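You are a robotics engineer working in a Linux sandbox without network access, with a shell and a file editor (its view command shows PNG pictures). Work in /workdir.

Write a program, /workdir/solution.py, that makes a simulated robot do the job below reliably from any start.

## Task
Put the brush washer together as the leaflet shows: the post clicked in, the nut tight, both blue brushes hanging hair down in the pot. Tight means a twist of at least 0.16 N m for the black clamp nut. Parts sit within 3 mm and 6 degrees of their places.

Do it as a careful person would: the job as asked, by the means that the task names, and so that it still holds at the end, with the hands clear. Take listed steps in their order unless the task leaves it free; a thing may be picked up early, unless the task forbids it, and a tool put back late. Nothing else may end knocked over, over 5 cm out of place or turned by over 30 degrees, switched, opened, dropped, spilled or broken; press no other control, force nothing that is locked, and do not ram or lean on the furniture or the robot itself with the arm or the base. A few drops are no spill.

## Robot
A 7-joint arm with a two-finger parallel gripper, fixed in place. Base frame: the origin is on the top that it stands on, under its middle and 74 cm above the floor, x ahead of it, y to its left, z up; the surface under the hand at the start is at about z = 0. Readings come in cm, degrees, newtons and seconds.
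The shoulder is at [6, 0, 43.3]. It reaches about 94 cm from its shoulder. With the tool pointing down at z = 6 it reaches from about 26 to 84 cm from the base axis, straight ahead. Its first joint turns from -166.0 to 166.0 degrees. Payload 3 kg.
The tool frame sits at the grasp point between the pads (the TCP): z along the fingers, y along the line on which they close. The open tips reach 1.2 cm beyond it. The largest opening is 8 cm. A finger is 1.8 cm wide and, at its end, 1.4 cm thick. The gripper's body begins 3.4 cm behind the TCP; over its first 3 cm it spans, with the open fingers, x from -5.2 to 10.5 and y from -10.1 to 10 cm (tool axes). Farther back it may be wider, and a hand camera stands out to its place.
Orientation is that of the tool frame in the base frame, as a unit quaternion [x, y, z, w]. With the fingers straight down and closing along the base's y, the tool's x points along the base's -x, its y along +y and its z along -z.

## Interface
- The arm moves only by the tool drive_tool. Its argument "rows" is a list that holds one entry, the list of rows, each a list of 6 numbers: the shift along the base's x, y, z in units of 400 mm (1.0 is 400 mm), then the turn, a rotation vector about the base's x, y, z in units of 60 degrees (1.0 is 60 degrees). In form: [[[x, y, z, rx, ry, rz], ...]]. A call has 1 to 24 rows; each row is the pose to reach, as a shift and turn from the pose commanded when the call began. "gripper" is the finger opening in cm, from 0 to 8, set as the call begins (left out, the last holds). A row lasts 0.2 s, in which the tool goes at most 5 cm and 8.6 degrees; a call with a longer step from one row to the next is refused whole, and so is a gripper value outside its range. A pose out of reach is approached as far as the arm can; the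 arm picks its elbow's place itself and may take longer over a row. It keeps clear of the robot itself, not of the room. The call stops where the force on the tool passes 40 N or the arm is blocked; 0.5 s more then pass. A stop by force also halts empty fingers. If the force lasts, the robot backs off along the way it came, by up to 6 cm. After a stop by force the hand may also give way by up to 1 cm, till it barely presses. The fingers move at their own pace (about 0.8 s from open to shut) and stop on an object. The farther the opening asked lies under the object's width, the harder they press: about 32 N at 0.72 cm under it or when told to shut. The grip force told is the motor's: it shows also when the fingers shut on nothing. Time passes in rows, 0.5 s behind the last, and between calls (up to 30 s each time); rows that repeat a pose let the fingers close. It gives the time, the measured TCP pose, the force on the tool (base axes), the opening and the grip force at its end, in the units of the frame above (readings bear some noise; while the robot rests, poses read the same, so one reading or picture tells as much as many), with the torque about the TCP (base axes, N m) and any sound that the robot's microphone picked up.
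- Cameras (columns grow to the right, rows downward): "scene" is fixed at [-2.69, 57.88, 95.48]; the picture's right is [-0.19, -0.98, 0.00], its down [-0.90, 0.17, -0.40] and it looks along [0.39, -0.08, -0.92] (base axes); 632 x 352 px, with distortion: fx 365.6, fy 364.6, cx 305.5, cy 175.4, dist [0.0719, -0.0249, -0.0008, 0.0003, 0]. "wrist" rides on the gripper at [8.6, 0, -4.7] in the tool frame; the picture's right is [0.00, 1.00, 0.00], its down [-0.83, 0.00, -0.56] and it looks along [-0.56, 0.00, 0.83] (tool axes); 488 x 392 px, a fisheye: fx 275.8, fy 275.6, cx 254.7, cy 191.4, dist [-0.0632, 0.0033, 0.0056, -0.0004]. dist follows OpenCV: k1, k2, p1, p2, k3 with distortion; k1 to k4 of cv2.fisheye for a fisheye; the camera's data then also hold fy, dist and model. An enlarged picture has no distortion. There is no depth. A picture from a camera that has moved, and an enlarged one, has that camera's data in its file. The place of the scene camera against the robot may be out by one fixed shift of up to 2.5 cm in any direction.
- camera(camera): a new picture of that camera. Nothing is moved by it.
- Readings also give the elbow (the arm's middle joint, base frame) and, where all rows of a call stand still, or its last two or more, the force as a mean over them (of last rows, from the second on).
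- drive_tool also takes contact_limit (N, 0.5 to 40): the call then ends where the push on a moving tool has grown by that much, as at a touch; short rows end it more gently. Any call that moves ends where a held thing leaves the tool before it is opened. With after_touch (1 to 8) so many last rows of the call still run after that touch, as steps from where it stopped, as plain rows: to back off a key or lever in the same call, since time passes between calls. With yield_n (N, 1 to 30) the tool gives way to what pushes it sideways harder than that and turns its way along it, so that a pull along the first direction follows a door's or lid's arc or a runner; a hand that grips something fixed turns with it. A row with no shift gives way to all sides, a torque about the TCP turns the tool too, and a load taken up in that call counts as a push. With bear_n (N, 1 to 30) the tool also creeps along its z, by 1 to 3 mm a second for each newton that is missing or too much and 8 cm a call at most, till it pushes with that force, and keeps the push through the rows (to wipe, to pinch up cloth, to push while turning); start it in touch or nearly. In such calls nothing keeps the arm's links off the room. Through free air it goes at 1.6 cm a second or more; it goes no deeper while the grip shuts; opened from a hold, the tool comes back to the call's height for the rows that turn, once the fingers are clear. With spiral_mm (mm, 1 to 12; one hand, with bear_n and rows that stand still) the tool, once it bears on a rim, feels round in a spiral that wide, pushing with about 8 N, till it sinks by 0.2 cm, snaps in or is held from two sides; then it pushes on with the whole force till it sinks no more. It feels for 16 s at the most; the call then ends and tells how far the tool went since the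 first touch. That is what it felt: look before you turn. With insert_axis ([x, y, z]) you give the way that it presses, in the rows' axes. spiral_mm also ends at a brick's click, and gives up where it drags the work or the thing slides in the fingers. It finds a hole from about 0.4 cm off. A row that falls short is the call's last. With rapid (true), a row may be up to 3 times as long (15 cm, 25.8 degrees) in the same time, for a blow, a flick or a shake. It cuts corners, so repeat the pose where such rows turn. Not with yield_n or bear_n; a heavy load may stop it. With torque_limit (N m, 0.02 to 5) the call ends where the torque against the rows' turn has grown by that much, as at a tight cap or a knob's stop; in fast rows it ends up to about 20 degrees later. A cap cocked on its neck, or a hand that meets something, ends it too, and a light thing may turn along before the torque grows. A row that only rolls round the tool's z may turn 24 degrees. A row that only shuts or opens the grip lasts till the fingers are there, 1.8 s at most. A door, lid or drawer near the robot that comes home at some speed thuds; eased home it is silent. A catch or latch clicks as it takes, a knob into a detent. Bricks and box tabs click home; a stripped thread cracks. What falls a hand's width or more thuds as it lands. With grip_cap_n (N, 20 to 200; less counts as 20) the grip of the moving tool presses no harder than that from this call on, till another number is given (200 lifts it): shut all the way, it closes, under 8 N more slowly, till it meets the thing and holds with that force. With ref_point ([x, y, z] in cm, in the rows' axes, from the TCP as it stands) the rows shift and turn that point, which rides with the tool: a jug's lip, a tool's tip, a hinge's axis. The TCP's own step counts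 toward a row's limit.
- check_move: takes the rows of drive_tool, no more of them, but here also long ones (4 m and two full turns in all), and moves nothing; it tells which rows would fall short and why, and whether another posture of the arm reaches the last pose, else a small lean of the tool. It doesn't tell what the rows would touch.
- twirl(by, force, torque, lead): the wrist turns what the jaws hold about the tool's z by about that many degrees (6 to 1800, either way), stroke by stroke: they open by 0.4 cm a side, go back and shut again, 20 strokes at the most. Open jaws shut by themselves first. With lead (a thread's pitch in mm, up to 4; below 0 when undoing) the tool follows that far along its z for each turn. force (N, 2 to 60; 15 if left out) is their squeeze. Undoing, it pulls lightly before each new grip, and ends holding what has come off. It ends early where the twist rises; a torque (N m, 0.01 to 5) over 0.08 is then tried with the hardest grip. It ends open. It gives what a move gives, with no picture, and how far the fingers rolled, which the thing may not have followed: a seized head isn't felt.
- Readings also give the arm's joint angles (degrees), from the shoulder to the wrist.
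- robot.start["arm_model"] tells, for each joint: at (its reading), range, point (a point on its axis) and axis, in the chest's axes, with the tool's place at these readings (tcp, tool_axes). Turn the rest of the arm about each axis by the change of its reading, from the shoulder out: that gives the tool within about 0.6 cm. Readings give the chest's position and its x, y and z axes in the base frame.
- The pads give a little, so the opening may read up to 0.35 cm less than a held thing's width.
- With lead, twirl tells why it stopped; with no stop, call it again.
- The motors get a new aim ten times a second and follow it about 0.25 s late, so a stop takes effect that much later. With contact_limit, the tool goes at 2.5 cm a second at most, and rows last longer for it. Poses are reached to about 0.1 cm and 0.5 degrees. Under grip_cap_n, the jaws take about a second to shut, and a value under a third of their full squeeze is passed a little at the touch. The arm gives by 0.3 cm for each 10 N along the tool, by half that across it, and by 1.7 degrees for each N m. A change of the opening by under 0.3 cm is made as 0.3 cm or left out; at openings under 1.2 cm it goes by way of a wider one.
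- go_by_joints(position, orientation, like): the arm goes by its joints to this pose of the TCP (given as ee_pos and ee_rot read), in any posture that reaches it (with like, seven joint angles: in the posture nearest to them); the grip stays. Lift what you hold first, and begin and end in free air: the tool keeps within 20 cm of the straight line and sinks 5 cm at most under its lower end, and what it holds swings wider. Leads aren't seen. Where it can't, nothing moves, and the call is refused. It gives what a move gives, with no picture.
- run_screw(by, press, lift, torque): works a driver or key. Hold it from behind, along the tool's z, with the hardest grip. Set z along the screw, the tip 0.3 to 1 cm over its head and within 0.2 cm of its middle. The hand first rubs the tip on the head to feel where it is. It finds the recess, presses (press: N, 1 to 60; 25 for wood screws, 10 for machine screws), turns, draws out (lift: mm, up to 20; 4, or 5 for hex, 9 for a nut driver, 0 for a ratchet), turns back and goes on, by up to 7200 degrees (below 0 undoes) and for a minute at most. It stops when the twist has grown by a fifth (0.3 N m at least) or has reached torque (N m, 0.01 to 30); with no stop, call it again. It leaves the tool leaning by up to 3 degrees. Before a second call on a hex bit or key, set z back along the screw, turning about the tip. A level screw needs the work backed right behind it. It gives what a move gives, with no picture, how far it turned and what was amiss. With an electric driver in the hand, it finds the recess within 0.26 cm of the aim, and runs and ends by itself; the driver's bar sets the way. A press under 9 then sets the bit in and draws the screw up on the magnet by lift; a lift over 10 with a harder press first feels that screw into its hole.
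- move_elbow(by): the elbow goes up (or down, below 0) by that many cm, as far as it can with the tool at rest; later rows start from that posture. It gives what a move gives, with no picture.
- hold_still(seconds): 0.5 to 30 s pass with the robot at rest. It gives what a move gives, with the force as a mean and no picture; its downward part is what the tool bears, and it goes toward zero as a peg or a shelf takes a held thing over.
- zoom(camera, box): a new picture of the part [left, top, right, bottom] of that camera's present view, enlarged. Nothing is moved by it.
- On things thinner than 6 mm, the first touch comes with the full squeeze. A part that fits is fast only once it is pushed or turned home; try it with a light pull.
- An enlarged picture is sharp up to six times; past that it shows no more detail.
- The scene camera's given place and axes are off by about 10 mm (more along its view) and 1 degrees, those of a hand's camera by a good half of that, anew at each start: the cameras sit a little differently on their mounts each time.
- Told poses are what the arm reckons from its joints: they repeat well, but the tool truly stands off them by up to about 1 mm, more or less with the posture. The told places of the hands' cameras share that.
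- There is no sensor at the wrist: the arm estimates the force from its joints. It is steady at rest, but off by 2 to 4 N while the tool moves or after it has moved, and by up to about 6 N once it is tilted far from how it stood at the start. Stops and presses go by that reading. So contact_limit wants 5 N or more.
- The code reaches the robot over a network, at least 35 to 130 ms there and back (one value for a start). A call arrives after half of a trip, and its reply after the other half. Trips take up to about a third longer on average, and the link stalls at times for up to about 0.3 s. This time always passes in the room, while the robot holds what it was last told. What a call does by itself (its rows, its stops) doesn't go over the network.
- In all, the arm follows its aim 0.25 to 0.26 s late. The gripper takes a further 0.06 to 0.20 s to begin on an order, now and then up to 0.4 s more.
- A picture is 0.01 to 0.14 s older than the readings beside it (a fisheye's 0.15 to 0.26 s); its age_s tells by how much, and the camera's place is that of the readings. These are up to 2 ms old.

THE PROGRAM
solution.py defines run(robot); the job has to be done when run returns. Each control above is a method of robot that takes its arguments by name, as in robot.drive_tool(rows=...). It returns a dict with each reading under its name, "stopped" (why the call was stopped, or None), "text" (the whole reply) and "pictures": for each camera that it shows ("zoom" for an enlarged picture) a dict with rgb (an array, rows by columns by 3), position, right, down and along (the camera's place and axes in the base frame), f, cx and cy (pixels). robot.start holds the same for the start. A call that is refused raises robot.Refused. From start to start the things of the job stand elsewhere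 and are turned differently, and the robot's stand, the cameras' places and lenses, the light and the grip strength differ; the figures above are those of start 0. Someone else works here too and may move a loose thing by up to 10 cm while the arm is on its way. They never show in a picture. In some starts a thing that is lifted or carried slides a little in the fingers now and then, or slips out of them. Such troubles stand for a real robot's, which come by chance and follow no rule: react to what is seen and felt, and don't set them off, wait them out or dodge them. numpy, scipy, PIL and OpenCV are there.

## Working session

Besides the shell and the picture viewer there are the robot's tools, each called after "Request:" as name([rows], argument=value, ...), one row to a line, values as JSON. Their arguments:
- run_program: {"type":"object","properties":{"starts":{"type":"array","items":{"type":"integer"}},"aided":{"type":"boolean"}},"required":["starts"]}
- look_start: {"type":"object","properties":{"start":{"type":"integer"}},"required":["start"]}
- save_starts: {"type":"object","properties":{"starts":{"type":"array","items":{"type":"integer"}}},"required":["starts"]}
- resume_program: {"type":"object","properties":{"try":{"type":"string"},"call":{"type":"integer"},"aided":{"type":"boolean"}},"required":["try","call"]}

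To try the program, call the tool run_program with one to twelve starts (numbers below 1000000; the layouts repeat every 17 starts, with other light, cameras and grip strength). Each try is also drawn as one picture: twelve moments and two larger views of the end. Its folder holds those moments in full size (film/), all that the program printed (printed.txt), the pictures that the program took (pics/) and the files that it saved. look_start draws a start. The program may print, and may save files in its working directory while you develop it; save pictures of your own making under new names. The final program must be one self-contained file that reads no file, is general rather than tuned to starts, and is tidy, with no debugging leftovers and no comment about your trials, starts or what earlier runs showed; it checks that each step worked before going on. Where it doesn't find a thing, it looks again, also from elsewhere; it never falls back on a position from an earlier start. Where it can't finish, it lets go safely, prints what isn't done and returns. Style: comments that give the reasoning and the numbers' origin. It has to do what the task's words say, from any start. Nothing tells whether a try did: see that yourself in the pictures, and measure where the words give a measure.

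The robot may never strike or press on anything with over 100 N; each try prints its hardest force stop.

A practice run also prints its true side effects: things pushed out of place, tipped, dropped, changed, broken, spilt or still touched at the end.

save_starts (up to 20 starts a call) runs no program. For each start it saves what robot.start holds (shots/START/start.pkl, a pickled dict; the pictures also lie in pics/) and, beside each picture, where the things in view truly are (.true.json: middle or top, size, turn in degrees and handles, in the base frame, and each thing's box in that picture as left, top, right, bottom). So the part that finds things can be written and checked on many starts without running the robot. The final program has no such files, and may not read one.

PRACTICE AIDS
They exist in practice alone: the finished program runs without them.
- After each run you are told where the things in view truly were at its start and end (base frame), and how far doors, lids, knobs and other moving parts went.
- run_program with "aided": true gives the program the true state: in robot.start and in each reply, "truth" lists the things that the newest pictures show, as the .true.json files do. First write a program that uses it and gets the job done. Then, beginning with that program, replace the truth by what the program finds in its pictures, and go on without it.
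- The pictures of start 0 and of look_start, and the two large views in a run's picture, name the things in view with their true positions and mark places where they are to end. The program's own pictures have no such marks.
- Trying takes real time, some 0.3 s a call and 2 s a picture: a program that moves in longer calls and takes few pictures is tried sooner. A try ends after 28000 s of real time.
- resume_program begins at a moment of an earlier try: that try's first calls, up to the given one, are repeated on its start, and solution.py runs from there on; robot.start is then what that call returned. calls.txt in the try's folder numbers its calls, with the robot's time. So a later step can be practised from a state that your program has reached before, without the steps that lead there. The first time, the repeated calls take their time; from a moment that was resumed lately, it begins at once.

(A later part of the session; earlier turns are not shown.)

Request:
run_program(starts=[0,1,2,3,4,5,6,7,8], aided=true)

```text
start 0: the program ran to its end; ended at 33 s after 26 calls; force stops 0; side effects: none; picture: runs/007_start0/film.png
truly, at the start (base frame, cm): brush washer foot middle [25.0, 48.1, 0.9], turned 15.0 degrees; steel rinsing pot middle [23.1, 23.1, 3.0], turned -81.0 degrees; rinsing sieve middle [52.4, 37.2, 3.5], turned -28.0 degrees; red brush hanger middle [29.5, 77.6, 0.5], turned -120.0 degrees; blue wash brush middle [39.2, 23.1, 1.6], turned 7.0 degrees; blue wash brush middle [44.0, 23.7, 1.6], turned 7.0 degrees; square washer post middle [25.1, 62.0, 7.3], turned -62.0 degrees; black clamp nut middle [39.4, 71.6, 0.7], turned -122.0 degrees; double brush rest middle [41.7, 22.8, 0.8], turned -83.0 degrees
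truly, at the end (base frame, cm): brush washer foot middle [25.0, 48.1, 0.9], turned 15.0 degrees; steel rinsing pot middle [23.1, 23.1, 3.0], turned -81.0 degrees; rinsing sieve middle [52.4, 37.2, 3.5], turned -28.0 degrees; red brush hanger middle [29.5, 77.6, 0.5], turned -120.0 degrees; blue wash brush middle [39.2, 23.1, 1.6], turned 7.0 degrees; blue wash brush middle [44.0, 23.7, 1.6], turned 7.0 degrees; square washer post middle [25.1, 62.0, 7.3], turned -62.0 degrees; black clamp nut middle [39.4, 71.6, 0.7], turned -122.0 degrees; small peg block middle [25.1, 62.0, 1.0], turned -62.0 degrees; double brush rest middle [41.7, 22.8, 0.8], turned -83.0 degrees; leaflet middle [55.1, 71.1, 13.3], turned -88.0 degrees
33.461031576663444 [0.19787685] [[ 33. -29.   0. 135.   0.  89.  -0.]]
103.46103157666344 [inf] [[0. 0. 0. 0. 0. 0. 0.]]
the arm refused its way (it found no way there; nothing moved)
68.46103157666344 [0.59660426] [[ 69. -29.  -0. 135.  -0.  89.   0.]]
{'robot': (array([0., 0., 0.]), 0), 'foot': (array([25. , 48.1,  0. ]), 15), 'pot': (array([23.1, 23.1,  0. ]), 0), 'sieve': (array([52.4, 37.2,  0. ]), 0), 'hanger': (array([31.5, 81.1,  0. ]), -120), 'brush 1': (array([39.2, 23.1,  1.6]), 7), 'brush 2': (array([44. , 23.7,  1.6]), 7), 'post': (array([25.1, 62. ,  2. ]), -62), 'block': (array([25.1, 62. ,  0. ]), -62), 'nut': (array([39.4, 71.6,  0. ]), 0), 'rest': (array([41.7, 22.8,  0. ]), -83)}
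[0.4 0.3 0.4 0.3 0.4 0.4 0.4 0.4 0.4 0.3]
[ 65.  17.   3. 128.  -2.  35.   1.] [64.4, 17.2, 4.0, 128.0, -1.9, 35.0, 1.2] 15.7
[0.7 0.6 0.6 0.6 0.6 0.6 0.7 0.7]
[  58.   16.   -0.  132.   33.   39. -122.] [55.0, 16.1, 3.3, 131.3, 31.2, 39.1, -120.9] 21.2
[0.7 0.7 0.9 0.8 0.7 0.7 1.2 2.6 1.5 1.8 0.7 0.9]
[ 63.  16.   2. 132.  -1.  32.  72.] [63.0, 15.9, 2.0, 132.1, -0.9, 32.2, 72.2] 29.2
[1.  0.9 1.  0.9 0.6 0.7 0.8 0.7 0.4 0.3 0.6 0.6]
[ 66.  15.   0. 138.  47.  25.  75.] [64.6, 15.0, 1.6, 138.1, 45.8, 24.1, 75.9] 33.2

start 1: the program ran to its end; ended at 34 s after 25 calls; force stops 0; side effects: none; picture: runs/007_start1/film.png
truly, at the start (base frame, cm): brush washer foot middle [19.9, 51.2, 0.9], turned -47.0 degrees; steel rinsing pot middle [21.5, 33.5, 3.0], turned -10.0 degrees; rinsing sieve middle [26.9, 22.1, 3.5], turned -123.0 degrees; red brush hanger middle [14.8, 79.9, 0.5], turned -98.0 degrees; blue wash brush middle [36.8, 27.8, 1.6], turned 0.0 degrees; blue wash brush middle [41.6, 27.8, 1.6], turned 0.0 degrees; square washer post middle [23.2, 68.0, 7.3], turned -117.0 degrees; black clamp nut middle [31.9, 69.6, 0.7], turned 61.0 degrees; double brush rest middle [39.2, 27.2, 0.8], turned -90.0 degrees
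truly, at the end (base frame, cm): brush washer foot middle [19.9, 51.2, 0.9], turned -47.0 degrees; steel rinsing pot middle [21.5, 33.5, 3.0], turned -10.0 degrees; rinsing sieve middle [26.9, 22.1, 3.5], turned -123.0 degrees; red brush hanger middle [14.8, 79.9, 0.5], turned -98.0 degrees; blue wash brush middle [36.8, 27.8, 1.6], turned 0.0 degrees; blue wash brush middle [41.6, 27.8, 1.6], turned 0.0 degrees; square washer post middle [23.2, 68.0, 7.3], turned -117.0 degrees; black clamp nut middle [31.9, 69.6, 0.7], turned 61.0 degrees; small peg block middle [23.2, 68.0, 1.0], turned -117.0 degrees; double brush rest middle [39.2, 27.2, 0.8], turned -90.0 degrees; leaflet middle [54.6, 66.7, 13.3], turned -88.0 degrees
39.78750855332608 [0.21282277] [[ 40. -29.   0. 135.   0.  89.  -0.]]
109.78750855332608 [inf] [[0. 0. 0. 0. 0. 0. 0.]]
the arm refused its way (it found no way there; nothing moved)
74.78750855332608 [0.60862139] [[ 75. -29.  -0. 135.  -0.  89.   0.]]
{'robot': (array([0., 0., 0.]), 0), 'foot': (array([19.9, 51.2,  0. ]), -47), 'pot': (array([21.5, 33.5,  0. ]), 0), 'sieve': (array([26.9, 22.1,  0. ]), 0), 'hanger': (array([15.4, 83.9,  0. ]), -98), 'brush 1': (array([36.8, 27.8,  1.6]), 0), 'brush 2': (array([41.6, 27.8,  1.6]), 0), 'post': (array([23.2, 68. ,  2. ]), -117), 'block': (array([23.2, 68. ,  0. ]), -117), 'nut': (array([31.9, 69.6,  0. ]), 0), 'rest': (array([39.2, 27.2,  0. ]), -90)}
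[0.4 0.4 0.4 0.3 0.4 0.4 0.4 0.4 0.4 0.4]
[ 71.  19.   3. 125.  -2.  36.   1.] [69.4, 19.1, 5.4, 125.1, -2.7, 35.9, 1.6] 16.7
[0.6 0.6 0.6 0.6 0.6 0.6 0.7 0.7]
[  65.   18.   -0.  129.   32.   40. -121.] [62.0, 17.6, 2.9, 129.1, 30.6, 39.4, -120.2] 22.3
[0.7 0.7 0.9 0.9 0.6 0.6 1.2 2.1 1.4 1.6 0.7 0.8]
[ 70.  17.   1. 130.  -1.  33.  72.] [71.4, 17.4, 0.1, 129.6, -0.2, 32.9, 71.9] 30.4
[1.  0.9 1.  0.9 0.6 0.7 0.8 0.7 0.4 0.3 0.6 0.6]
[ 73.  17.  -1. 135.  46.  25.  77.] [70.5, 16.5, 2.0, 135.6, 44.9, 24.9, 77.1] 33.5

start 2: the program ran to its end; ended at 33 s after 26 calls; force stops 0; side effects: none; picture: runs/007_start2/film.png
truly, at the start (base frame, cm): brush washer foot middle [19.4, 47.7, 0.9], turned 38.0 degrees; steel rinsing pot middle [38.8, 45.2, 3.0], turned 27.0 degrees; rinsing sieve middle [44.6, 73.1, 3.5], turned 58.0 degrees; red brush hanger middle [-11.5, 36.5, 0.5], turned 20.0 degrees; blue wash brush middle [18.7, 65.6, 1.6], turned 115.0 degrees; blue wash brush middle [16.7, 70.0, 1.6], turned 115.0 degrees; square washer post middle [10.3, 36.0, 7.3], turned 16.0 degrees; black clamp nut middle [12.2, 54.1, 0.7], turned -77.0 degrees; small peg block middle [10.3, 36.0, 1.0], turned 16.0 degrees; double brush rest middle [18.2, 68.1, 0.8], turned 25.0 degrees
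truly, at the end (base frame, cm): brush washer foot middle [19.4, 47.7, 0.9], turned 38.0 degrees; steel rinsing pot middle [38.8, 45.2, 3.0], turned 27.0 degrees; rinsing sieve middle [44.6, 73.1, 3.5], turned 58.0 degrees; red brush hanger middle [-11.5, 36.5, 0.5], turned 20.0 degrees; blue wash brush middle [18.7, 65.6, 1.6], turned 115.0 degrees; blue wash brush middle [16.7, 70.0, 1.6], turned 115.0 degrees; square washer post middle [10.3, 36.0, 7.3], turned 16.0 degrees; black clamp nut middle [12.2, 54.1, 0.7], turned -77.0 degrees; small peg block middle [10.3, 36.0, 1.0], turned 16.0 degrees; double brush rest middle [18.2, 68.1, 0.8], turned 25.0 degrees; leaflet middle [-15.6, 57.9, 13.3], turned 43.0 degrees
39.323014796332714 [0.3462444] [[ 40. -29.  -0. 135.  -0.  89.   0.]]
109.32301479633271 [inf] [[0. 0. 0. 0. 0. 0. 0.]]
the arm refused its way (it found no way there; nothing moved)
74.32301479633271 [0.60926303] [[ 74. -29.  -0. 135.  -0.  89.   0.]]
{'robot': (array([0., 0., 0.]), 0), 'foot': (array([19.4, 47.7,  0. ]), 38), 'pot': (array([38.8, 45.2,  0. ]), 0), 'sieve': (array([44.6, 73.1,  0. ]), 0), 'hanger': (array([-15.3,  35.1,   0. ]), 20), 'brush 1': (array([18.7, 65.6,  1.6]), 115), 'brush 2': (array([16.7, 70. ,  1.6]), 115), 'post': (array([10.3, 36. ,  2. ]), 16), 'block': (array([10.3, 36. ,  0. ]), 16), 'nut': (array([12.2, 54.1,  0. ]), 0), 'rest': (array([18.2, 68.1,  0. ]), 25)}
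[0.4 0.3 0.4 0.3 0.4 0.3 0.4 0.3 0.4 0.3]
[ 71.  14.   3. 132.  -1.  33.   1.] [69.1, 14.5, 5.1, 132.3, -2.6, 33.4, 2.1] 16.1
[0.7 0.6 0.6 0.6 0.6 0.6 0.7 0.7]
[  64.   13.    0.  136.   33.   38. -123.] [58.0, 13.4, 5.8, 135.7, 31.6, 37.6, -122.2] 21.7
[0.7 0.7 0.9 0.8 0.7 0.7 1.3 3.9 1.5 inf 0.7 1.2]
[ 69.  13.   2. 137.  -1.  30.  72.] [71.0, 13.1, -0.2, 136.6, -0.2, 30.3, 71.8] 29.6
[0.9 0.9 1.  0.9 0.6 0.6 0.8 0.7 0.5 0.3 0.6 0.6]
[ 71.  13.   1. 142.  48.  23.  73.] [69.3, 12.4, 3.0, 141.9, 48.2, 23.1, 73.5] 33.4

start 3: the program ran to its end; ended at 29 s after 25 calls; force stops 0; side effects: none; picture: runs/007_start3/film.png
truly, at the start (base frame, cm): brush washer foot middle [49.6, 30.4, 0.9], turned -78.0 degrees; steel rinsing pot middle [37.9, 20.6, 3.0], turned -143.0 degrees; rinsing sieve middle [64.7, 9.4, 3.5], turned 25.0 degrees; red brush hanger middle [77.7, 44.1, 0.5], turned -125.0 degrees; blue wash brush middle [44.8, 7.5, 1.6], turned -78.0 degrees; blue wash brush middle [45.8, 2.8, 1.6], turned -78.0 degrees; square washer post middle [59.7, 40.6, 7.3], turned -147.0 degrees; black clamp nut middle [67.6, 20.5, 0.7], turned -107.0 degrees; double brush rest middle [44.7, 5.0, 0.8], turned -168.0 degrees
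truly, at the end (base frame, cm): brush washer foot middle [49.6, 30.4, 0.9], turned -78.0 degrees; steel rinsing pot middle [37.9, 20.6, 3.0], turned -143.0 degrees; rinsing sieve middle [64.7, 9.4, 3.5], turned 25.0 degrees; red brush hanger middle [77.7, 44.1, 0.5], turned -125.0 degrees; blue wash brush middle [44.8, 7.5, 1.6], turned -78.0 degrees; blue wash brush middle [45.8, 2.8, 1.6], turned -78.0 degrees; square washer post middle [59.7, 40.6, 7.3], turned -147.0 degrees; black clamp nut middle [67.6, 20.5, 0.7], turned -107.0 degrees; small peg block middle [59.7, 40.6, 1.0], turned -147.0 degrees; double brush rest middle [44.7, 5.0, 0.8], turned -168.0 degrees
-0.09521044477399698 [0.12134158] [[  0. -29.  -0. 135.  -0.  89.   0.]]
69.904789555226 [0.18616235] [[ 70. -29.  -0. 135.  -0.  89.   0.]]
34.904789555226 [0.09720872] [[ 35. -29.   0. 135.   0.  89.  -0.]]
{'robot': (array([0., 0., 0.]), 0), 'foot': (array([49.6, 30.4,  0. ]), -78), 'pot': (array([37.9, 20.6,  0. ]), 0), 'sieve': (array([64.7,  9.4,  0. ]), 0), 'hanger': (array([80. , 47.4,  0. ]), -125), 'brush 1': (array([44.8,  7.5,  1.6]), -78), 'brush 2': (array([45.8,  2.8,  1.6]), -78), 'post': (array([59.7, 40.6,  2. ]), -147), 'block': (array([59.7, 40.6,  0. ]), -147), 'nut': (array([67.6, 20.5,  0. ]), 0), 'rest': (array([44.7,  5. ,  0. ]), -168)}
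[0.4 0.4 0.4 0.3 0.4 0.4 0.4 0.4 0.4 0.4]
[ 38.  19.  -3. 125.   2.  36.  -1.] [37.0, 19.1, -2.1, 124.9, 1.1, 36.2, -0.7] 12.3
[0.6 0.6 0.6 0.6 0.6 0.6 0.7 0.7]
[  25.   18.   -0.  129.   32.   40. -121.] [23.2, 17.8, 1.7, 128.8, 31.5, 39.7, -120.5] 17.8
[0.7 0.7 0.9 0.9 0.6 0.6 1.2 1.9 1.4 1.6 0.7 0.8]
[ 30.  18.   1. 129.  -1.  33.  72.] [30.4, 17.6, 1.2, 129.5, -0.4, 32.8, 71.9] 25.7
[1.  0.9 1.  0.9 0.6 0.7 0.8 0.7 0.4 0.3 0.6 0.6]
[ 33.  17.  -1. 135.  46.  25.  77.] [32.2, 16.7, 0.3, 135.4, 45.1, 25.1, 76.8] 29.4

start 4: the program ran to its end; ended at 34 s after 26 calls; force stops 0; side effects: none; picture: runs/007_start4/film.png
truly, at the start (base frame, cm): brush washer foot middle [9.0, 50.5, 0.9], turned 22.0 degrees; steel rinsing pot middle [18.3, 24.9, 3.0], turned 1.0 degrees; rinsing sieve middle [27.7, 44.2, 3.5], turned -176.0 degrees; red brush hanger middle [30.7, 77.5, 0.5], turned -88.0 degrees; blue wash brush middle [42.6, 43.2, 1.6], turned -31.0 degrees; blue wash brush middle [46.7, 40.7, 1.6], turned -31.0 degrees; square washer post middle [23.5, 56.7, 7.3], turned -92.0 degrees; black clamp nut middle [31.5, 66.1, 0.7], turned 164.0 degrees; double brush rest middle [44.3, 41.5, 0.8], turned -121.0 degrees; small peg block middle [23.5, 56.7, 1.0], turned -92.0 degrees
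truly, at the end (base frame, cm): brush washer foot middle [9.0, 50.5, 0.9], turned 22.0 degrees; steel rinsing pot middle [18.3, 24.9, 3.0], turned 1.0 degrees; rinsing sieve middle [27.7, 44.2, 3.5], turned -176.0 degrees; red brush hanger middle [30.7, 77.5, 0.5], turned -88.0 degrees; blue wash brush middle [42.6, 43.2, 1.6], turned -31.0 degrees; blue wash brush middle [46.7, 40.7, 1.6], turned -31.0 degrees; square washer post middle [23.5, 56.7, 7.3], turned -92.0 degrees; black clamp nut middle [31.5, 66.1, 0.7], turned 164.0 degrees; small peg block middle [23.5, 56.7, 1.0], turned -92.0 degrees; double brush rest middle [44.3, 41.5, 0.8], turned -121.0 degrees
51.60095734005745 [0.25144342] [[ 51. -29.   0. 135.   0.  89.  -0.]]
121.60095734005745 [inf] [[0. 0. 0. 0. 0. 0. 0.]]
the arm refused its way (it found no way there; nothing moved)
86.60095734005745 [0.96511083] [[ 88. -29.  -1. 135.  -0.  89.   0.]]
{'robot': (array([0., 0., 0.]), 0), 'foot': (array([ 9. , 50.5,  0. ]), 22), 'pot': (array([18.3, 24.9,  0. ]), 0), 'sieve': (array([27.7, 44.2,  0. ]), 0), 'hanger': (array([30.6, 81.5,  0. ]), -88), 'brush 1': (array([42.6, 43.2,  1.6]), -31), 'brush 2': (array([46.7, 40.7,  1.6]), -31), 'post': (array([23.5, 56.7,  2. ]), -92), 'block': (array([23.5, 56.7,  0. ]), -92), 'nut': (array([31.5, 66.1,  0. ]), 0), 'rest': (array([44.3, 41.5,  0. ]), -121)}
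[0.4 0.3 0.4 0.3 0.4 0.3 0.4 0.4 0.4 0.3]
[ 89.  16.  -2. 130.   1.  34.  -1.] [88.9, 15.7, -2.2, 130.4, 1.1, 33.9, -0.8] 16.3
[0.7 0.6 0.6 0.6 0.6 0.6 0.7 0.7]
[  76.   15.    0.  134.   33.   39. -123.] [72.6, 14.6, 3.6, 133.8, 32.0, 38.1, -121.9] 22.0
[0.7 0.7 0.9 0.8 0.7 0.7 1.4 2.9 1.5 inf 0.7 1.1]
[ 81.  14.   2. 135.  -1.  31.  72.] [82.2, 14.3, 1.0, 134.6, -0.9, 31.1, 72.4] 30.2
[1.  0.9 1.  0.9 0.6 0.6 0.8 0.7 0.5 0.3 0.6 0.6]
[ 84.  14.   1. 140.  47.  24.  74.] [81.3, 13.7, 3.0, 140.0, 46.4, 23.8, 75.1] 34.1

start 5: the program ran to its end; ended at 32 s after 25 calls; force stops 0; side effects: none; picture: runs/007_start5/film.png
truly, at the start (base frame, cm): brush washer foot middle [48.1, 22.4, 0.9], turned -139.0 degrees; steel rinsing pot middle [30.7, 17.1, 3.0], turned 61.0 degrees; rinsing sieve middle [49.5, -10.6, 3.5], turned 56.0 degrees; red brush hanger middle [64.0, 35.6, 0.5], turned -145.0 degrees; blue wash brush middle [35.7, 3.2, 1.6], turned -27.0 degrees; blue wash brush middle [39.9, 1.0, 1.6], turned -27.0 degrees; square washer post middle [39.6, 35.2, 7.3], turned -142.0 degrees; black clamp nut middle [61.5, 15.9, 0.7], turned 106.0 degrees; double brush rest middle [37.5, 1.6, 0.8], turned -118.0 degrees
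truly, at the end (base frame, cm): brush washer foot middle [48.1, 22.4, 0.9], turned -139.0 degrees; steel rinsing pot middle [30.7, 17.1, 3.0], turned 61.0 degrees; rinsing sieve middle [49.5, -10.6, 3.5], turned 56.0 degrees; red brush hanger middle [64.0, 35.6, 0.5], turned -145.0 degrees; blue wash brush middle [35.7, 3.2, 1.6], turned -27.0 degrees; blue wash brush middle [39.9, 1.0, 1.6], turned -27.0 degrees; square washer post middle [39.6, 35.2, 7.3], turned -142.0 degrees; black clamp nut middle [61.5, 15.9, 0.7], turned 106.0 degrees; small peg block middle [39.6, 35.2, 1.0], turned -142.0 degrees; double brush rest middle [37.5, 1.6, 0.8], turned -118.0 degrees; leaflet middle [87.1, 32.8, 13.3], turned -136.0 degrees
-6.961571021767643 [0.17180362] [[ -7. -29.   0. 135.   0.  89.  -0.]]
63.03842897823236 [0.18586034] [[ 63. -29.  -0. 135.  -0.  89.   0.]]
28.038428978232357 [0.09721027] [[ 28. -29.   0. 135.   0.  89.  -0.]]
{'robot': (array([0., 0., 0.]), 0), 'foot': (array([48.1, 22.4,  0. ]), -139), 'pot': (array([30.7, 17.1,  0. ]), 0), 'sieve': (array([ 49.5, -10.6,   0. ]), 0), 'hanger': (array([67.3, 37.9,  0. ]), -145), 'brush 1': (array([35.7,  3.2,  1.6]), -27), 'brush 2': (array([39.9,  1. ,  1.6]), -27), 'post': (array([39.6, 35.2,  2. ]), -142), 'block': (array([39.6, 35.2,  0. ]), -142), 'nut': (array([61.5, 15.9,  0. ]), 0), 'rest': (array([37.5,  1.6,  0. ]), -118)}
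[0.4 0.3 0.4 0.3 0.4 0.3 0.4 0.3 0.4 0.3]
[ 25.  12.   3. 136.  -1.  32.   1.] [26.1, 12.1, 1.9, 136.0, -0.9, 32.2, 0.8] 13.6
[0.7 0.6 0.6 0.6 0.6 0.6 0.7 0.7]
[  17.   11.    0.  139.   34.   37. -125.] [14.4, 10.9, 2.9, 139.2, 33.6, 36.7, -124.0] 19.4
[0.7 0.7 0.9 0.8 0.7 0.7 1.4 inf 1.5 inf 0.8 1.4]
[ 22.  11.   2. 140.  -1.  29.  72.] [25.4, 10.7, -0.9, 140.3, -0.1, 28.9, 71.5] 27.6
[0.9 0.9 1.  0.9 0.7 0.6 0.8 0.7 0.5 0.4 0.6 0.6]
[ 24.  10.   2. 145.  50.  23.  72.] [22.1, 10.4, 4.1, 145.2, 49.7, 22.1, 71.9] 31.7

start 6: the program ran to its end; ended at 35 s after 26 calls; force stops 0; side effects: none; picture: runs/007_start6/film.png
truly, at the start (base frame, cm): brush washer foot middle [21.0, 46.1, 0.9], turned 45.0 degrees; steel rinsing pot middle [37.3, 42.1, 3.0], turned -48.0 degrees; rinsing sieve middle [44.9, 53.9, 3.5], turned 90.0 degrees; red brush hanger middle [2.1, 33.9, 0.5], turned 3.0 degrees; blue wash brush middle [35.3, 69.8, 1.6], turned 97.0 degrees; blue wash brush middle [34.7, 74.5, 1.6], turned 97.0 degrees; square washer post middle [28.9, 28.2, 7.3], turned 83.0 degrees; black clamp nut middle [8.2, 50.4, 0.7], turned 105.0 degrees; leaflet middle [-16.8, 51.4, 13.3], turned 34.0 degrees; small peg block middle [28.9, 28.2, 1.0], turned 83.0 degrees; double brush rest middle [35.6, 72.2, 0.8], turned 7.0 degrees
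truly, at the end (base frame, cm): brush washer foot middle [21.0, 46.1, 0.9], turned 45.0 degrees; steel rinsing pot middle [37.3, 42.1, 3.0], turned -48.0 degrees; rinsing sieve middle [44.9, 53.9, 3.5], turned 90.0 degrees; red brush hanger middle [2.1, 33.9, 0.5], turned 3.0 degrees; blue wash brush middle [35.3, 69.8, 1.6], turned 97.0 degrees; blue wash brush middle [34.7, 74.5, 1.6], turned 97.0 degrees; square washer post middle [28.9, 28.2, 7.3], turned 83.0 degrees; black clamp nut middle [8.2, 50.4, 0.7], turned 105.0 degrees; small peg block middle [28.9, 28.2, 1.0], turned 83.0 degrees; double brush rest middle [35.6, 72.2, 0.8], turned 7.0 degrees; leaflet middle [-16.8, 51.4, 13.3], turned 34.0 degrees
36.983752278114736 [0.5083079] [[ 37. -29.  -0. 135.  -0.  89.   0.]]
106.98375227811474 [inf] [[0. 0. 0. 0. 0. 0. 0.]]
the arm refused its way (it found no way there; nothing moved)
71.98375227811474 [0.60362877] [[ 72. -29.  -0. 135.  -0.  89.   0.]]
{'robot': (array([0., 0., 0.]), 0), 'foot': (array([21. , 46.1,  0. ]), 45), 'pot': (array([37.3, 42.1,  0. ]), 0), 'sieve': (array([44.9, 53.9,  0. ]), 0), 'hanger': (array([-1.9, 33.7,  0. ]), 3), 'brush 1': (array([35.3, 69.8,  1.6]), 97), 'brush 2': (array([34.7, 74.5,  1.6]), 97), 'post': (array([28.9, 28.2,  2. ]), 83), 'block': (array([28.9, 28.2,  0. ]), 83), 'nut': (array([ 8.2, 50.4,  0. ]), 0), 'leaflet': (array([-11.4,  43.4,   0. ]), 34), 'rest': (array([35.6, 72.2,  0. ]), 7)}
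[0.4 0.3 0.4 0.3 0.4 0.3 0.4 0.3 0.4 0.3]
[ 69.  13.   3. 135.  -1.  32.   1.] [66.9, 13.0, 5.0, 134.7, -2.2, 32.3, 1.6] 17.2
[0.7 0.6 0.6 0.6 0.6 0.6 0.8 0.7]
[  61.   12.    0.  138.   34.   38. -124.] [58.2, 11.9, 3.1, 137.7, 33.4, 37.1, -123.9] 22.8
[0.7 0.7 0.9 0.8 0.7 0.7 1.4 4.3 1.5 inf 0.7 1.3]
[ 67.  12.   2. 139.  -1.  30.  72.] [69.5, 11.8, -1.1, 138.7, 0.8, 29.6, 70.8] 30.8
[0.9 0.9 1.  0.9 0.6 0.6 0.8 0.7 0.5 0.4 0.6 0.6]
[ 69.  11.   1. 144.  49.  23.  72.] [67.1, 11.4, 3.0, 143.6, 49.4, 22.5, 72.4] 34.6

start 7: the program ran to its end; ended at 33 s after 25 calls; force stops 0; side effects: none; picture: runs/007_start7/film.png
truly, at the start (base frame, cm): brush washer foot middle [71.3, 16.4, 0.9], turned -82.0 degrees; steel rinsing pot middle [55.6, 53.5, 3.0], turned 89.0 degrees; rinsing sieve middle [56.6, 18.7, 3.5], turned 159.0 degrees; red brush hanger middle [31.0, 20.4, 0.5], turned 13.0 degrees; blue wash brush middle [72.5, 35.4, 1.6], turned 97.0 degrees; blue wash brush middle [71.9, 40.1, 1.6], turned 97.0 degrees; square washer post middle [43.7, 27.2, 7.3], turned -14.0 degrees; black clamp nut middle [50.8, 35.2, 0.7], turned 153.0 degrees; leaflet middle [14.5, 44.6, 13.3], turned -12.0 degrees; small peg block middle [43.7, 27.2, 1.0], turned -14.0 degrees
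truly, at the end (base frame, cm): brush washer foot middle [71.3, 16.4, 0.9], turned -82.0 degrees; steel rinsing pot middle [55.6, 53.5, 3.0], turned 89.0 degrees; rinsing sieve middle [56.6, 18.7, 3.5], turned 159.0 degrees; red brush hanger middle [31.0, 20.4, 0.5], turned 13.0 degrees; blue wash brush middle [72.5, 35.4, 1.6], turned 97.0 degrees; blue wash brush middle [71.9, 40.1, 1.6], turned 97.0 degrees; square washer post middle [43.7, 27.2, 7.3], turned -14.0 degrees; black clamp nut middle [50.8, 35.2, 0.7], turned 153.0 degrees; double brush rest middle [72.8, 37.8, 0.8], turned 7.0 degrees; small peg block middle [43.7, 27.2, 1.0], turned -14.0 degrees
-20.901837486099502 [0.5114719] [[-21. -29.  -0. 135.  -0.  89.   0.]]
49.0981625139005 [0.18566469] [[ 49. -29.   0. 135.   0.  89.  -0.]]
14.098162513900496 [0.09599836] [[ 14. -29.   0. 135.   0.  89.  -0.]]
{'robot': (array([0., 0., 0.]), 0), 'foot': (array([71.3, 16.4,  0. ]), -82), 'pot': (array([55.6, 53.5,  0. ]), 0), 'sieve': (array([56.6, 18.7,  0. ]), 0), 'hanger': (array([27.1, 19.5,  0. ]), 13), 'brush 1': (array([72.5, 35.4,  1.6]), 97), 'brush 2': (array([71.9, 40.1,  1.6]), 97), 'post': (array([43.7, 27.2,  2. ]), -14), 'block': (array([43.7, 27.2,  0. ]), -14), 'nut': (array([50.8, 35.2,  0. ]), 0), 'leaflet': (array([12.5, 35.2,  0. ]), -12)}
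[0.5 0.5 0.5 0.5 0.5 0.5 0.5 0.5 0.5 0.5]
[11. 40.  3. 89. -3. 51.  2.] [11.0, 40.0, 3.7, 89.5, -2.9, 50.6, 1.5] 16.4
[0.6 0.6 0.5 0.5 0.5 0.5 0.6 0.6]
[   6.   44.    2.   90.   22.   54. -121.] [4.6, 44.4, 3.8, 89.7, 20.8, 53.7, -120.1] 22.0
[0.8 0.8 0.9 1.  0.6 0.6 1.2 1.2 1.4 1.6 0.8 0.7]
[11. 37.  1. 96. -0. 47. 73.] [11.7, 37.4, -0.2, 95.7, 0.3, 47.0, 72.2] 30.1
[1.  1.  0.9 0.9 0.9 1.  0.7 0.7 0.4 0.4 0.6 0.6]
[ 13.  40.  -3. 105.  39.  32.  84.] [13.1, 39.6, -2.8, 105.2, 39.1, 32.0, 84.2] 32.9

start 8: the program ran to its end; ended at 31 s after 25 calls; force stops 0; side effects: none; picture: runs/007_start8/film.png
truly, at the start (base frame, cm): brush washer foot middle [29.3, 51.1, 0.9], turned -166.0 degrees; steel rinsing pot middle [6.4, 46.6, 3.0], turned -93.0 degrees; rinsing sieve middle [55.6, 35.0, 3.5], turned 65.0 degrees; red brush hanger middle [35.3, 73.3, 0.5], turned -106.0 degrees; blue wash brush middle [29.4, 30.0, 1.6], turned 21.0 degrees; blue wash brush middle [33.9, 31.7, 1.6], turned 21.0 degrees; square washer post middle [17.5, 66.8, 7.3], turned -83.0 degrees; black clamp nut middle [13.7, 56.4, 0.7], turned -100.0 degrees; double brush rest middle [31.9, 30.3, 0.8], turned -69.0 degrees
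truly, at the end (base frame, cm): brush washer foot middle [29.3, 51.1, 0.9], turned -166.0 degrees; steel rinsing pot middle [6.4, 46.6, 3.0], turned -93.0 degrees; rinsing sieve middle [55.6, 35.0, 3.5], turned 65.0 degrees; red brush hanger middle [35.3, 73.3, 0.5], turned -106.0 degrees; blue wash brush middle [29.4, 30.0, 1.6], turned 21.0 degrees; blue wash brush middle [33.9, 31.7, 1.6], turned 21.0 degrees; square washer post middle [17.5, 66.8, 7.3], turned -83.0 degrees; black clamp nut middle [13.7, 56.4, 0.7], turned -100.0 degrees; double brush rest middle [31.9, 30.3, 0.8], turned -69.0 degrees; leaflet middle [52.6, 63.1, 13.3], turned -88.0 degrees; small peg block middle [17.5, 66.8, 1.0], turned -83.0 degrees
30.506051980548392 [0.19001656] [[ 30. -29.   0. 135.   0.  89.  -0.]]
100.50605198054839 [inf] [[0. 0. 0. 0. 0. 0. 0.]]
the arm refused its way (it found no way there; nothing moved)
65.50605198054839 [0.59184173] [[ 66. -29.  -0. 135.  -0.  89.   0.]]
{'robot': (array([0., 0., 0.]), 0), 'foot': (array([29.3, 51.1,  0. ]), -166), 'pot': (array([ 6.4, 46.6,  0. ]), 0), 'sieve': (array([55.6, 35. ,  0. ]), 0), 'hanger': (array([36.4, 77.2,  0. ]), -106), 'brush 1': (array([29.4, 30. ,  1.6]), 21), 'brush 2': (array([33.9, 31.7,  1.6]), 21), 'post': (array([17.5, 66.8,  2. ]), -83), 'block': (array([17.5, 66.8,  0. ]), -83), 'nut': (array([13.7, 56.4,  0. ]), 0), 'rest': (array([31.9, 30.3,  0. ]), -69)}
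[0.4 0.4 0.4 0.4 0.4 0.4 0.4 0.4 0.4 0.4]
[ 69.  23.  -3. 118.   2.  38.  -1.] [70.1, 23.2, -4.7, 118.4, 3.2, 38.5, -2.3] 15.5
[0.6 0.6 0.6 0.6 0.6 0.6 0.7 0.6]
[  56.   22.   -0.  123.   31.   42. -119.] [53.2, 21.4, 2.6, 123.0, 29.6, 41.2, -118.2] 20.8
[0.7 0.7 0.9 0.9 0.6 0.6 1.2 1.3 1.4 1.5 0.7 0.6]
[ 61.  21.   1. 123.  -1.  36.  72.] [61.3, 21.6, 1.2, 122.8, -1.0, 35.8, 72.4] 28.6
[0.9 0.9 0.9 0.9 0.6 0.8 0.8 0.7 0.4 0.3 0.6 0.6]
[ 60.  20.   2. 130.  41.  26.  81.] [59.1, 20.2, 3.7, 130.0, 39.9, 26.2, 81.5] 31.4
```

```bash
cd /workdir && ls && ls runs && wc -l src/*.py && cat src/00_head.py src/10_parts.py
```

```text
dev_base.py
dev_collect.py
dev_kin.py
dev_util.py
m1.py
m2.py
m3.py
meas.py
mont.py
pics
runs
shots
show.py
solution.py
src
start0
tmp
001_start0
003_start0
004_start0
006_start0
007_start0
007_start1
007_start2
007_start3
007_start4
007_start5
007_start6
007_start7
007_start8
   88 src/00_head.py
  100 src/10_parts.py
  175 src/20_plan.py
   74 src/30_arm.py
  437 total
"""Puts the brush washer together in the leaflet's order: pot, sieve, post, hanger, nut, brushes.

The hand camera first surveys the table and is calibrated on the foot.  Each part is then measured
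just before it is gripped, and again in the fingers above its place, by fitting its known edges to
the pictures.  It is set in under force limits and looked at once more before the next step begins.

Lengths are in cm, forces in N, angles in degrees (joint vectors in radians).  A pose is a 4x4
matrix in the base frame.
"""
import heapq

import cv2
import numpy as np
from scipy import ndimage
from scipy.optimize import least_squares
from scipy.spatial.transform import Rotation


class Setback(Exception):
    """A step did not go as planned; it may be tried again after a fresh look."""


# ---------------------------------------------------------------- poses

UP = np.array([0.0, 0.0, 1.0])


def shift(x=0.0, y=0.0, z=0.0):
    pose = np.eye(4)
    pose[:3, 3] = x, y, z
    return pose


def turn(x=0.0, y=0.0, z=0.0):
    """The pose that turns by this rotation vector."""
    pose = np.eye(4)
    pose[:3, :3] = cv2.Rodrigues(np.radians([x, y, z], dtype=float))[0]
    return pose


def inverse(pose):
    return np.linalg.inv(pose)


def carry(pose, points):
    """Points given in the frame of the pose, in the frame that the pose is given in."""
    return np.asarray(points, float) @ pose[:3, :3].T + pose[:3, 3]


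def unit(vectors):
    return vectors / np.maximum(np.linalg.norm(vectors, axis=-1, keepdims=True), 1e-12)


def heading(pose):
    return np.degrees(np.arctan2(pose[1, 0], pose[0, 0]))


def tilt(pose):
    return np.degrees(np.arccos(np.clip(pose[2, 2], -1, 1)))


def gap(a, b):
    return np.linalg.norm(a[:3, 3] - b[:3, 3])


def raised(pose, height):
    return shift(z=height) @ pose


def backed(tool, distance):
    """The tool pose drawn back along its fingers."""
    return tool @ shift(z=-distance)


def rotation_vectors(matrices):
    """Rotation vectors (radians) of a stack of rotation matrices."""
    m = matrices
    axis = np.stack([m[..., 2, 1] - m[..., 1, 2], m[..., 0, 2] - m[..., 2, 0],
                     m[..., 1, 0] - m[..., 0, 1]], -1)
    angle = np.arctan2(np.linalg.norm(axis, axis=-1), np.trace(m, axis1=-2, axis2=-1) - 1)
    return unit(axis) * angle[..., None]


def fingers_down(yaw=0.0, lean=0.0):
    """Tool turned so that its camera side heads to yaw; a positive lean lifts the camera side."""
    return turn(z=yaw) @ turn(x=180) @ turn(y=lean)


# ---------------------------------------------------------------- the parts
# Sizes were measured in close-up pictures.  The parts' own frames have z up as assembled, and:
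#   foot    origin under its middle, x towards the round recess
#   pot, sieve, nut    origin under their middle
#   post    origin at the shoulder that sits on the foot
#   hanger  origin under its square hole, x towards the brush holes
#   brush   origin at the collar's face that rests on the hanger
#   leaflet origin at the middle of its front's lower edge, y to its back

FOOT_HALF, FOOT_TOP = (7.8, 5.2), 1.8
SOCKET_X, RECESS_X, RECESS_RADIUS, RECESS_FLOOR = -5.49, 2.5, 4.3, 1.0
POT_RADIUS, POT_TOP, POT_WALL = 4.2, 6.0, 0.1
SIEVE_RADIUS, SIEVE_DISC, SIEVE_TOP, KNOB_RADIUS, KNOB_BOTTOM = 3.6, 0.4, 7.0, 0.7, 5.2
POST_HALF, POST_SHOULDER, POST_TOP, POST_BOTTOM = 0.8, 10.0, 12.0, -1.4
BLOCK_HALF, BLOCK_TOP = 3.0, 2.0
HANGER_OUTLINE = [(-1.3, -1.3), (6.5, -3.2), (9.4, -3.2), (9.4, 3.2), (6.5, 3.2), (-1.3, 1.3)]
HANGER_TOP, SQUARE_HALF, HOLES, HOLE_RADIUS = 1.0, 0.53, ((8.0, -2.0), (8.0, 2.0)), 0.48
NUT_RADIUS, NUT_TOP, PITCH = 1.4, 1.3, 0.1
BRUSH_END, BRUSH_TIP, COLLAR_RADIUS, SHAFT_RADIUS, BRUSH_ON_REST = 8.5, -8.5, 0.7, 0.39, 1.6
LEAFLET_HALF, LEAFLET_RIDGE, LEAFLET_DEPTH = 21.0, (13.4, 26.5), 19.3

# Where the parts belong, in the foot's frame.
SEAT = {"pot": shift(RECESS_X, 0, RECESS_FLOOR),
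        "sieve": shift(RECESS_X, 0, RECESS_FLOOR + POT_WALL),
        "post": shift(SOCKET_X, 0, FOOT_TOP),
        "hanger": shift(SOCKET_X, 0, FOOT_TOP + POST_SHOULDER),
        "nut": shift(SOCKET_X, 0, FOOT_TOP + POST_SHOULDER + HANGER_TOP)}

# Things as obstacles: upright prisms (x, y, half x, half y, radius of rounding, bottom, top).
SOLIDS = {
    "foot": [(0, 0, *FOOT_HALF, 0, 0, FOOT_TOP)],
    "pot": [(0, 0, 0, 0, POT_RADIUS, 0, POT_TOP)],
    "sieve": [(0, 0, 0, 0, SIEVE_RADIUS, 0, SIEVE_DISC), (0, 0, 0, 0, KNOB_RADIUS, 0, SIEVE_TOP)],
    "post": [(0, 0, POST_HALF, POST_HALF, 0, POST_BOTTOM, POST_SHOULDER),
             (0, 0, 0, 0, 0.4, POST_SHOULDER, POST_TOP)],
    "block": [(0, 0, BLOCK_HALF, BLOCK_HALF, 0, 0, BLOCK_TOP)],
    "hanger": [(6.2, 0, 3.2, 3.2, 0, 0, HANGER_TOP), (0.9, 0, 2.2, 2.1, 0, 0, HANGER_TOP)],
    "nut": [(0, 0, 0, 0, NUT_RADIUS, 0, NUT_TOP)],
    "brush": [(0, 0, 0, 0, SHAFT_RADIUS, BRUSH_TIP, BRUSH_END), (0, 0, 0, 0, COLLAR_RADIUS, 0, 3)],
    "rest": [(-3.8, 0, 0.5, 3.9, 0, 0, 1.6), (3.8, 0, 0.5, 3.9, 0, 0, 1.6)],
    # The plate that the robot is bolted to, the arm's pedestal and the camera's pole.
    "robot": [(-2.5, 6.5, 17, 17.5, 0, 0, 10), (2, 0, 4, 0, 8.5, 0, 25), (-13, 18, 0, 0, 5, 0, 120)],
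}


def kind(name):
    """'brush 1' and 'brush 2' are both of the kind 'brush'."""
    return name.split()[0]


def balls_of(name):
    """Balls (x, y, z, radius) that roughly fill a part, to keep it clear of things when carried."""
    balls = []
    for x, y, half_x, half_y, rounding, bottom, top in SOLIDS[kind(name)]:
        half = np.array([half_x + rounding, half_y + rounding, (top - bottom) / 2])
        radius = max(half.min(), 0.5) if half.min() < 2 else 1.5
        spans = [np.linspace(-h, h, int(np.ceil(h / max(radius, 0.8))) + 1)
                 for h in np.maximum(half - radius, 0)]
        grid = np.stack(np.meshgrid(*spans), -1).reshape(-1, 3)
        if rounding:
            reach = np.maximum(np.hypot(grid[:, 0], grid[:, 1]), 1e-6)
            grid[:, :2] *= np.minimum(1, max(rounding - radius, 0) / reach)[:, None]
        balls.append(np.c_[grid + (x, y, (bottom + top) / 2), np.full(len(grid), radius)])
    return np.concatenate(balls)


class World(dict):
    """The last seen pose of each thing, by name."""

    def __init__(self):
        super().__init__(robot=np.eye(4))
        self.table = 0.0

    def distance(self, points, skip=()):
        """How far each point is from the nearest thing; negative inside one."""
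        nearest = np.full(points.shape[:-1], 99.0) if "table" in skip else points[..., 2] - self.table
        for name, pose in self.items():
            if name in skip:
                continue
            x, y, z = np.moveaxis((points - pose[:3, 3]) @ pose[:3, :3], -1, 0)
            if name == "wall":
                nearest = np.minimum(nearest, -y)
            elif name == "leaflet":
                back, top = LEAFLET_RIDGE
                front = (z * back - y * top) / np.hypot(back, top)
                rear = ((y - LEAFLET_DEPTH) * top + z * (LEAFLET_DEPTH - back)) / np.hypot(LEAFLET_DEPTH - back, top)
                nearest = np.minimum(nearest, beyond(np.maximum(np.maximum(front, rear), z - top),
                                                     np.abs(x) - LEAFLET_HALF))
            else:
                for cx, cy, half_x, half_y, rounding, bottom, top in SOLIDS[kind(name)]:
                    side = beyond(np.abs(x - cx) - half_x, np.abs(y - cy) - half_y) - rounding
                    nearest = np.minimum(nearest, beyond(side, np.maximum(bottom - z, z - top)))
        return nearest


def beyond(a, b):
    """Signed distance from a corner, given the signed distances from its two square faces."""
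    return np.hypot(np.maximum(a, 0), np.maximum(b, 0)) + np.minimum(np.maximum(a, b), 0)
```

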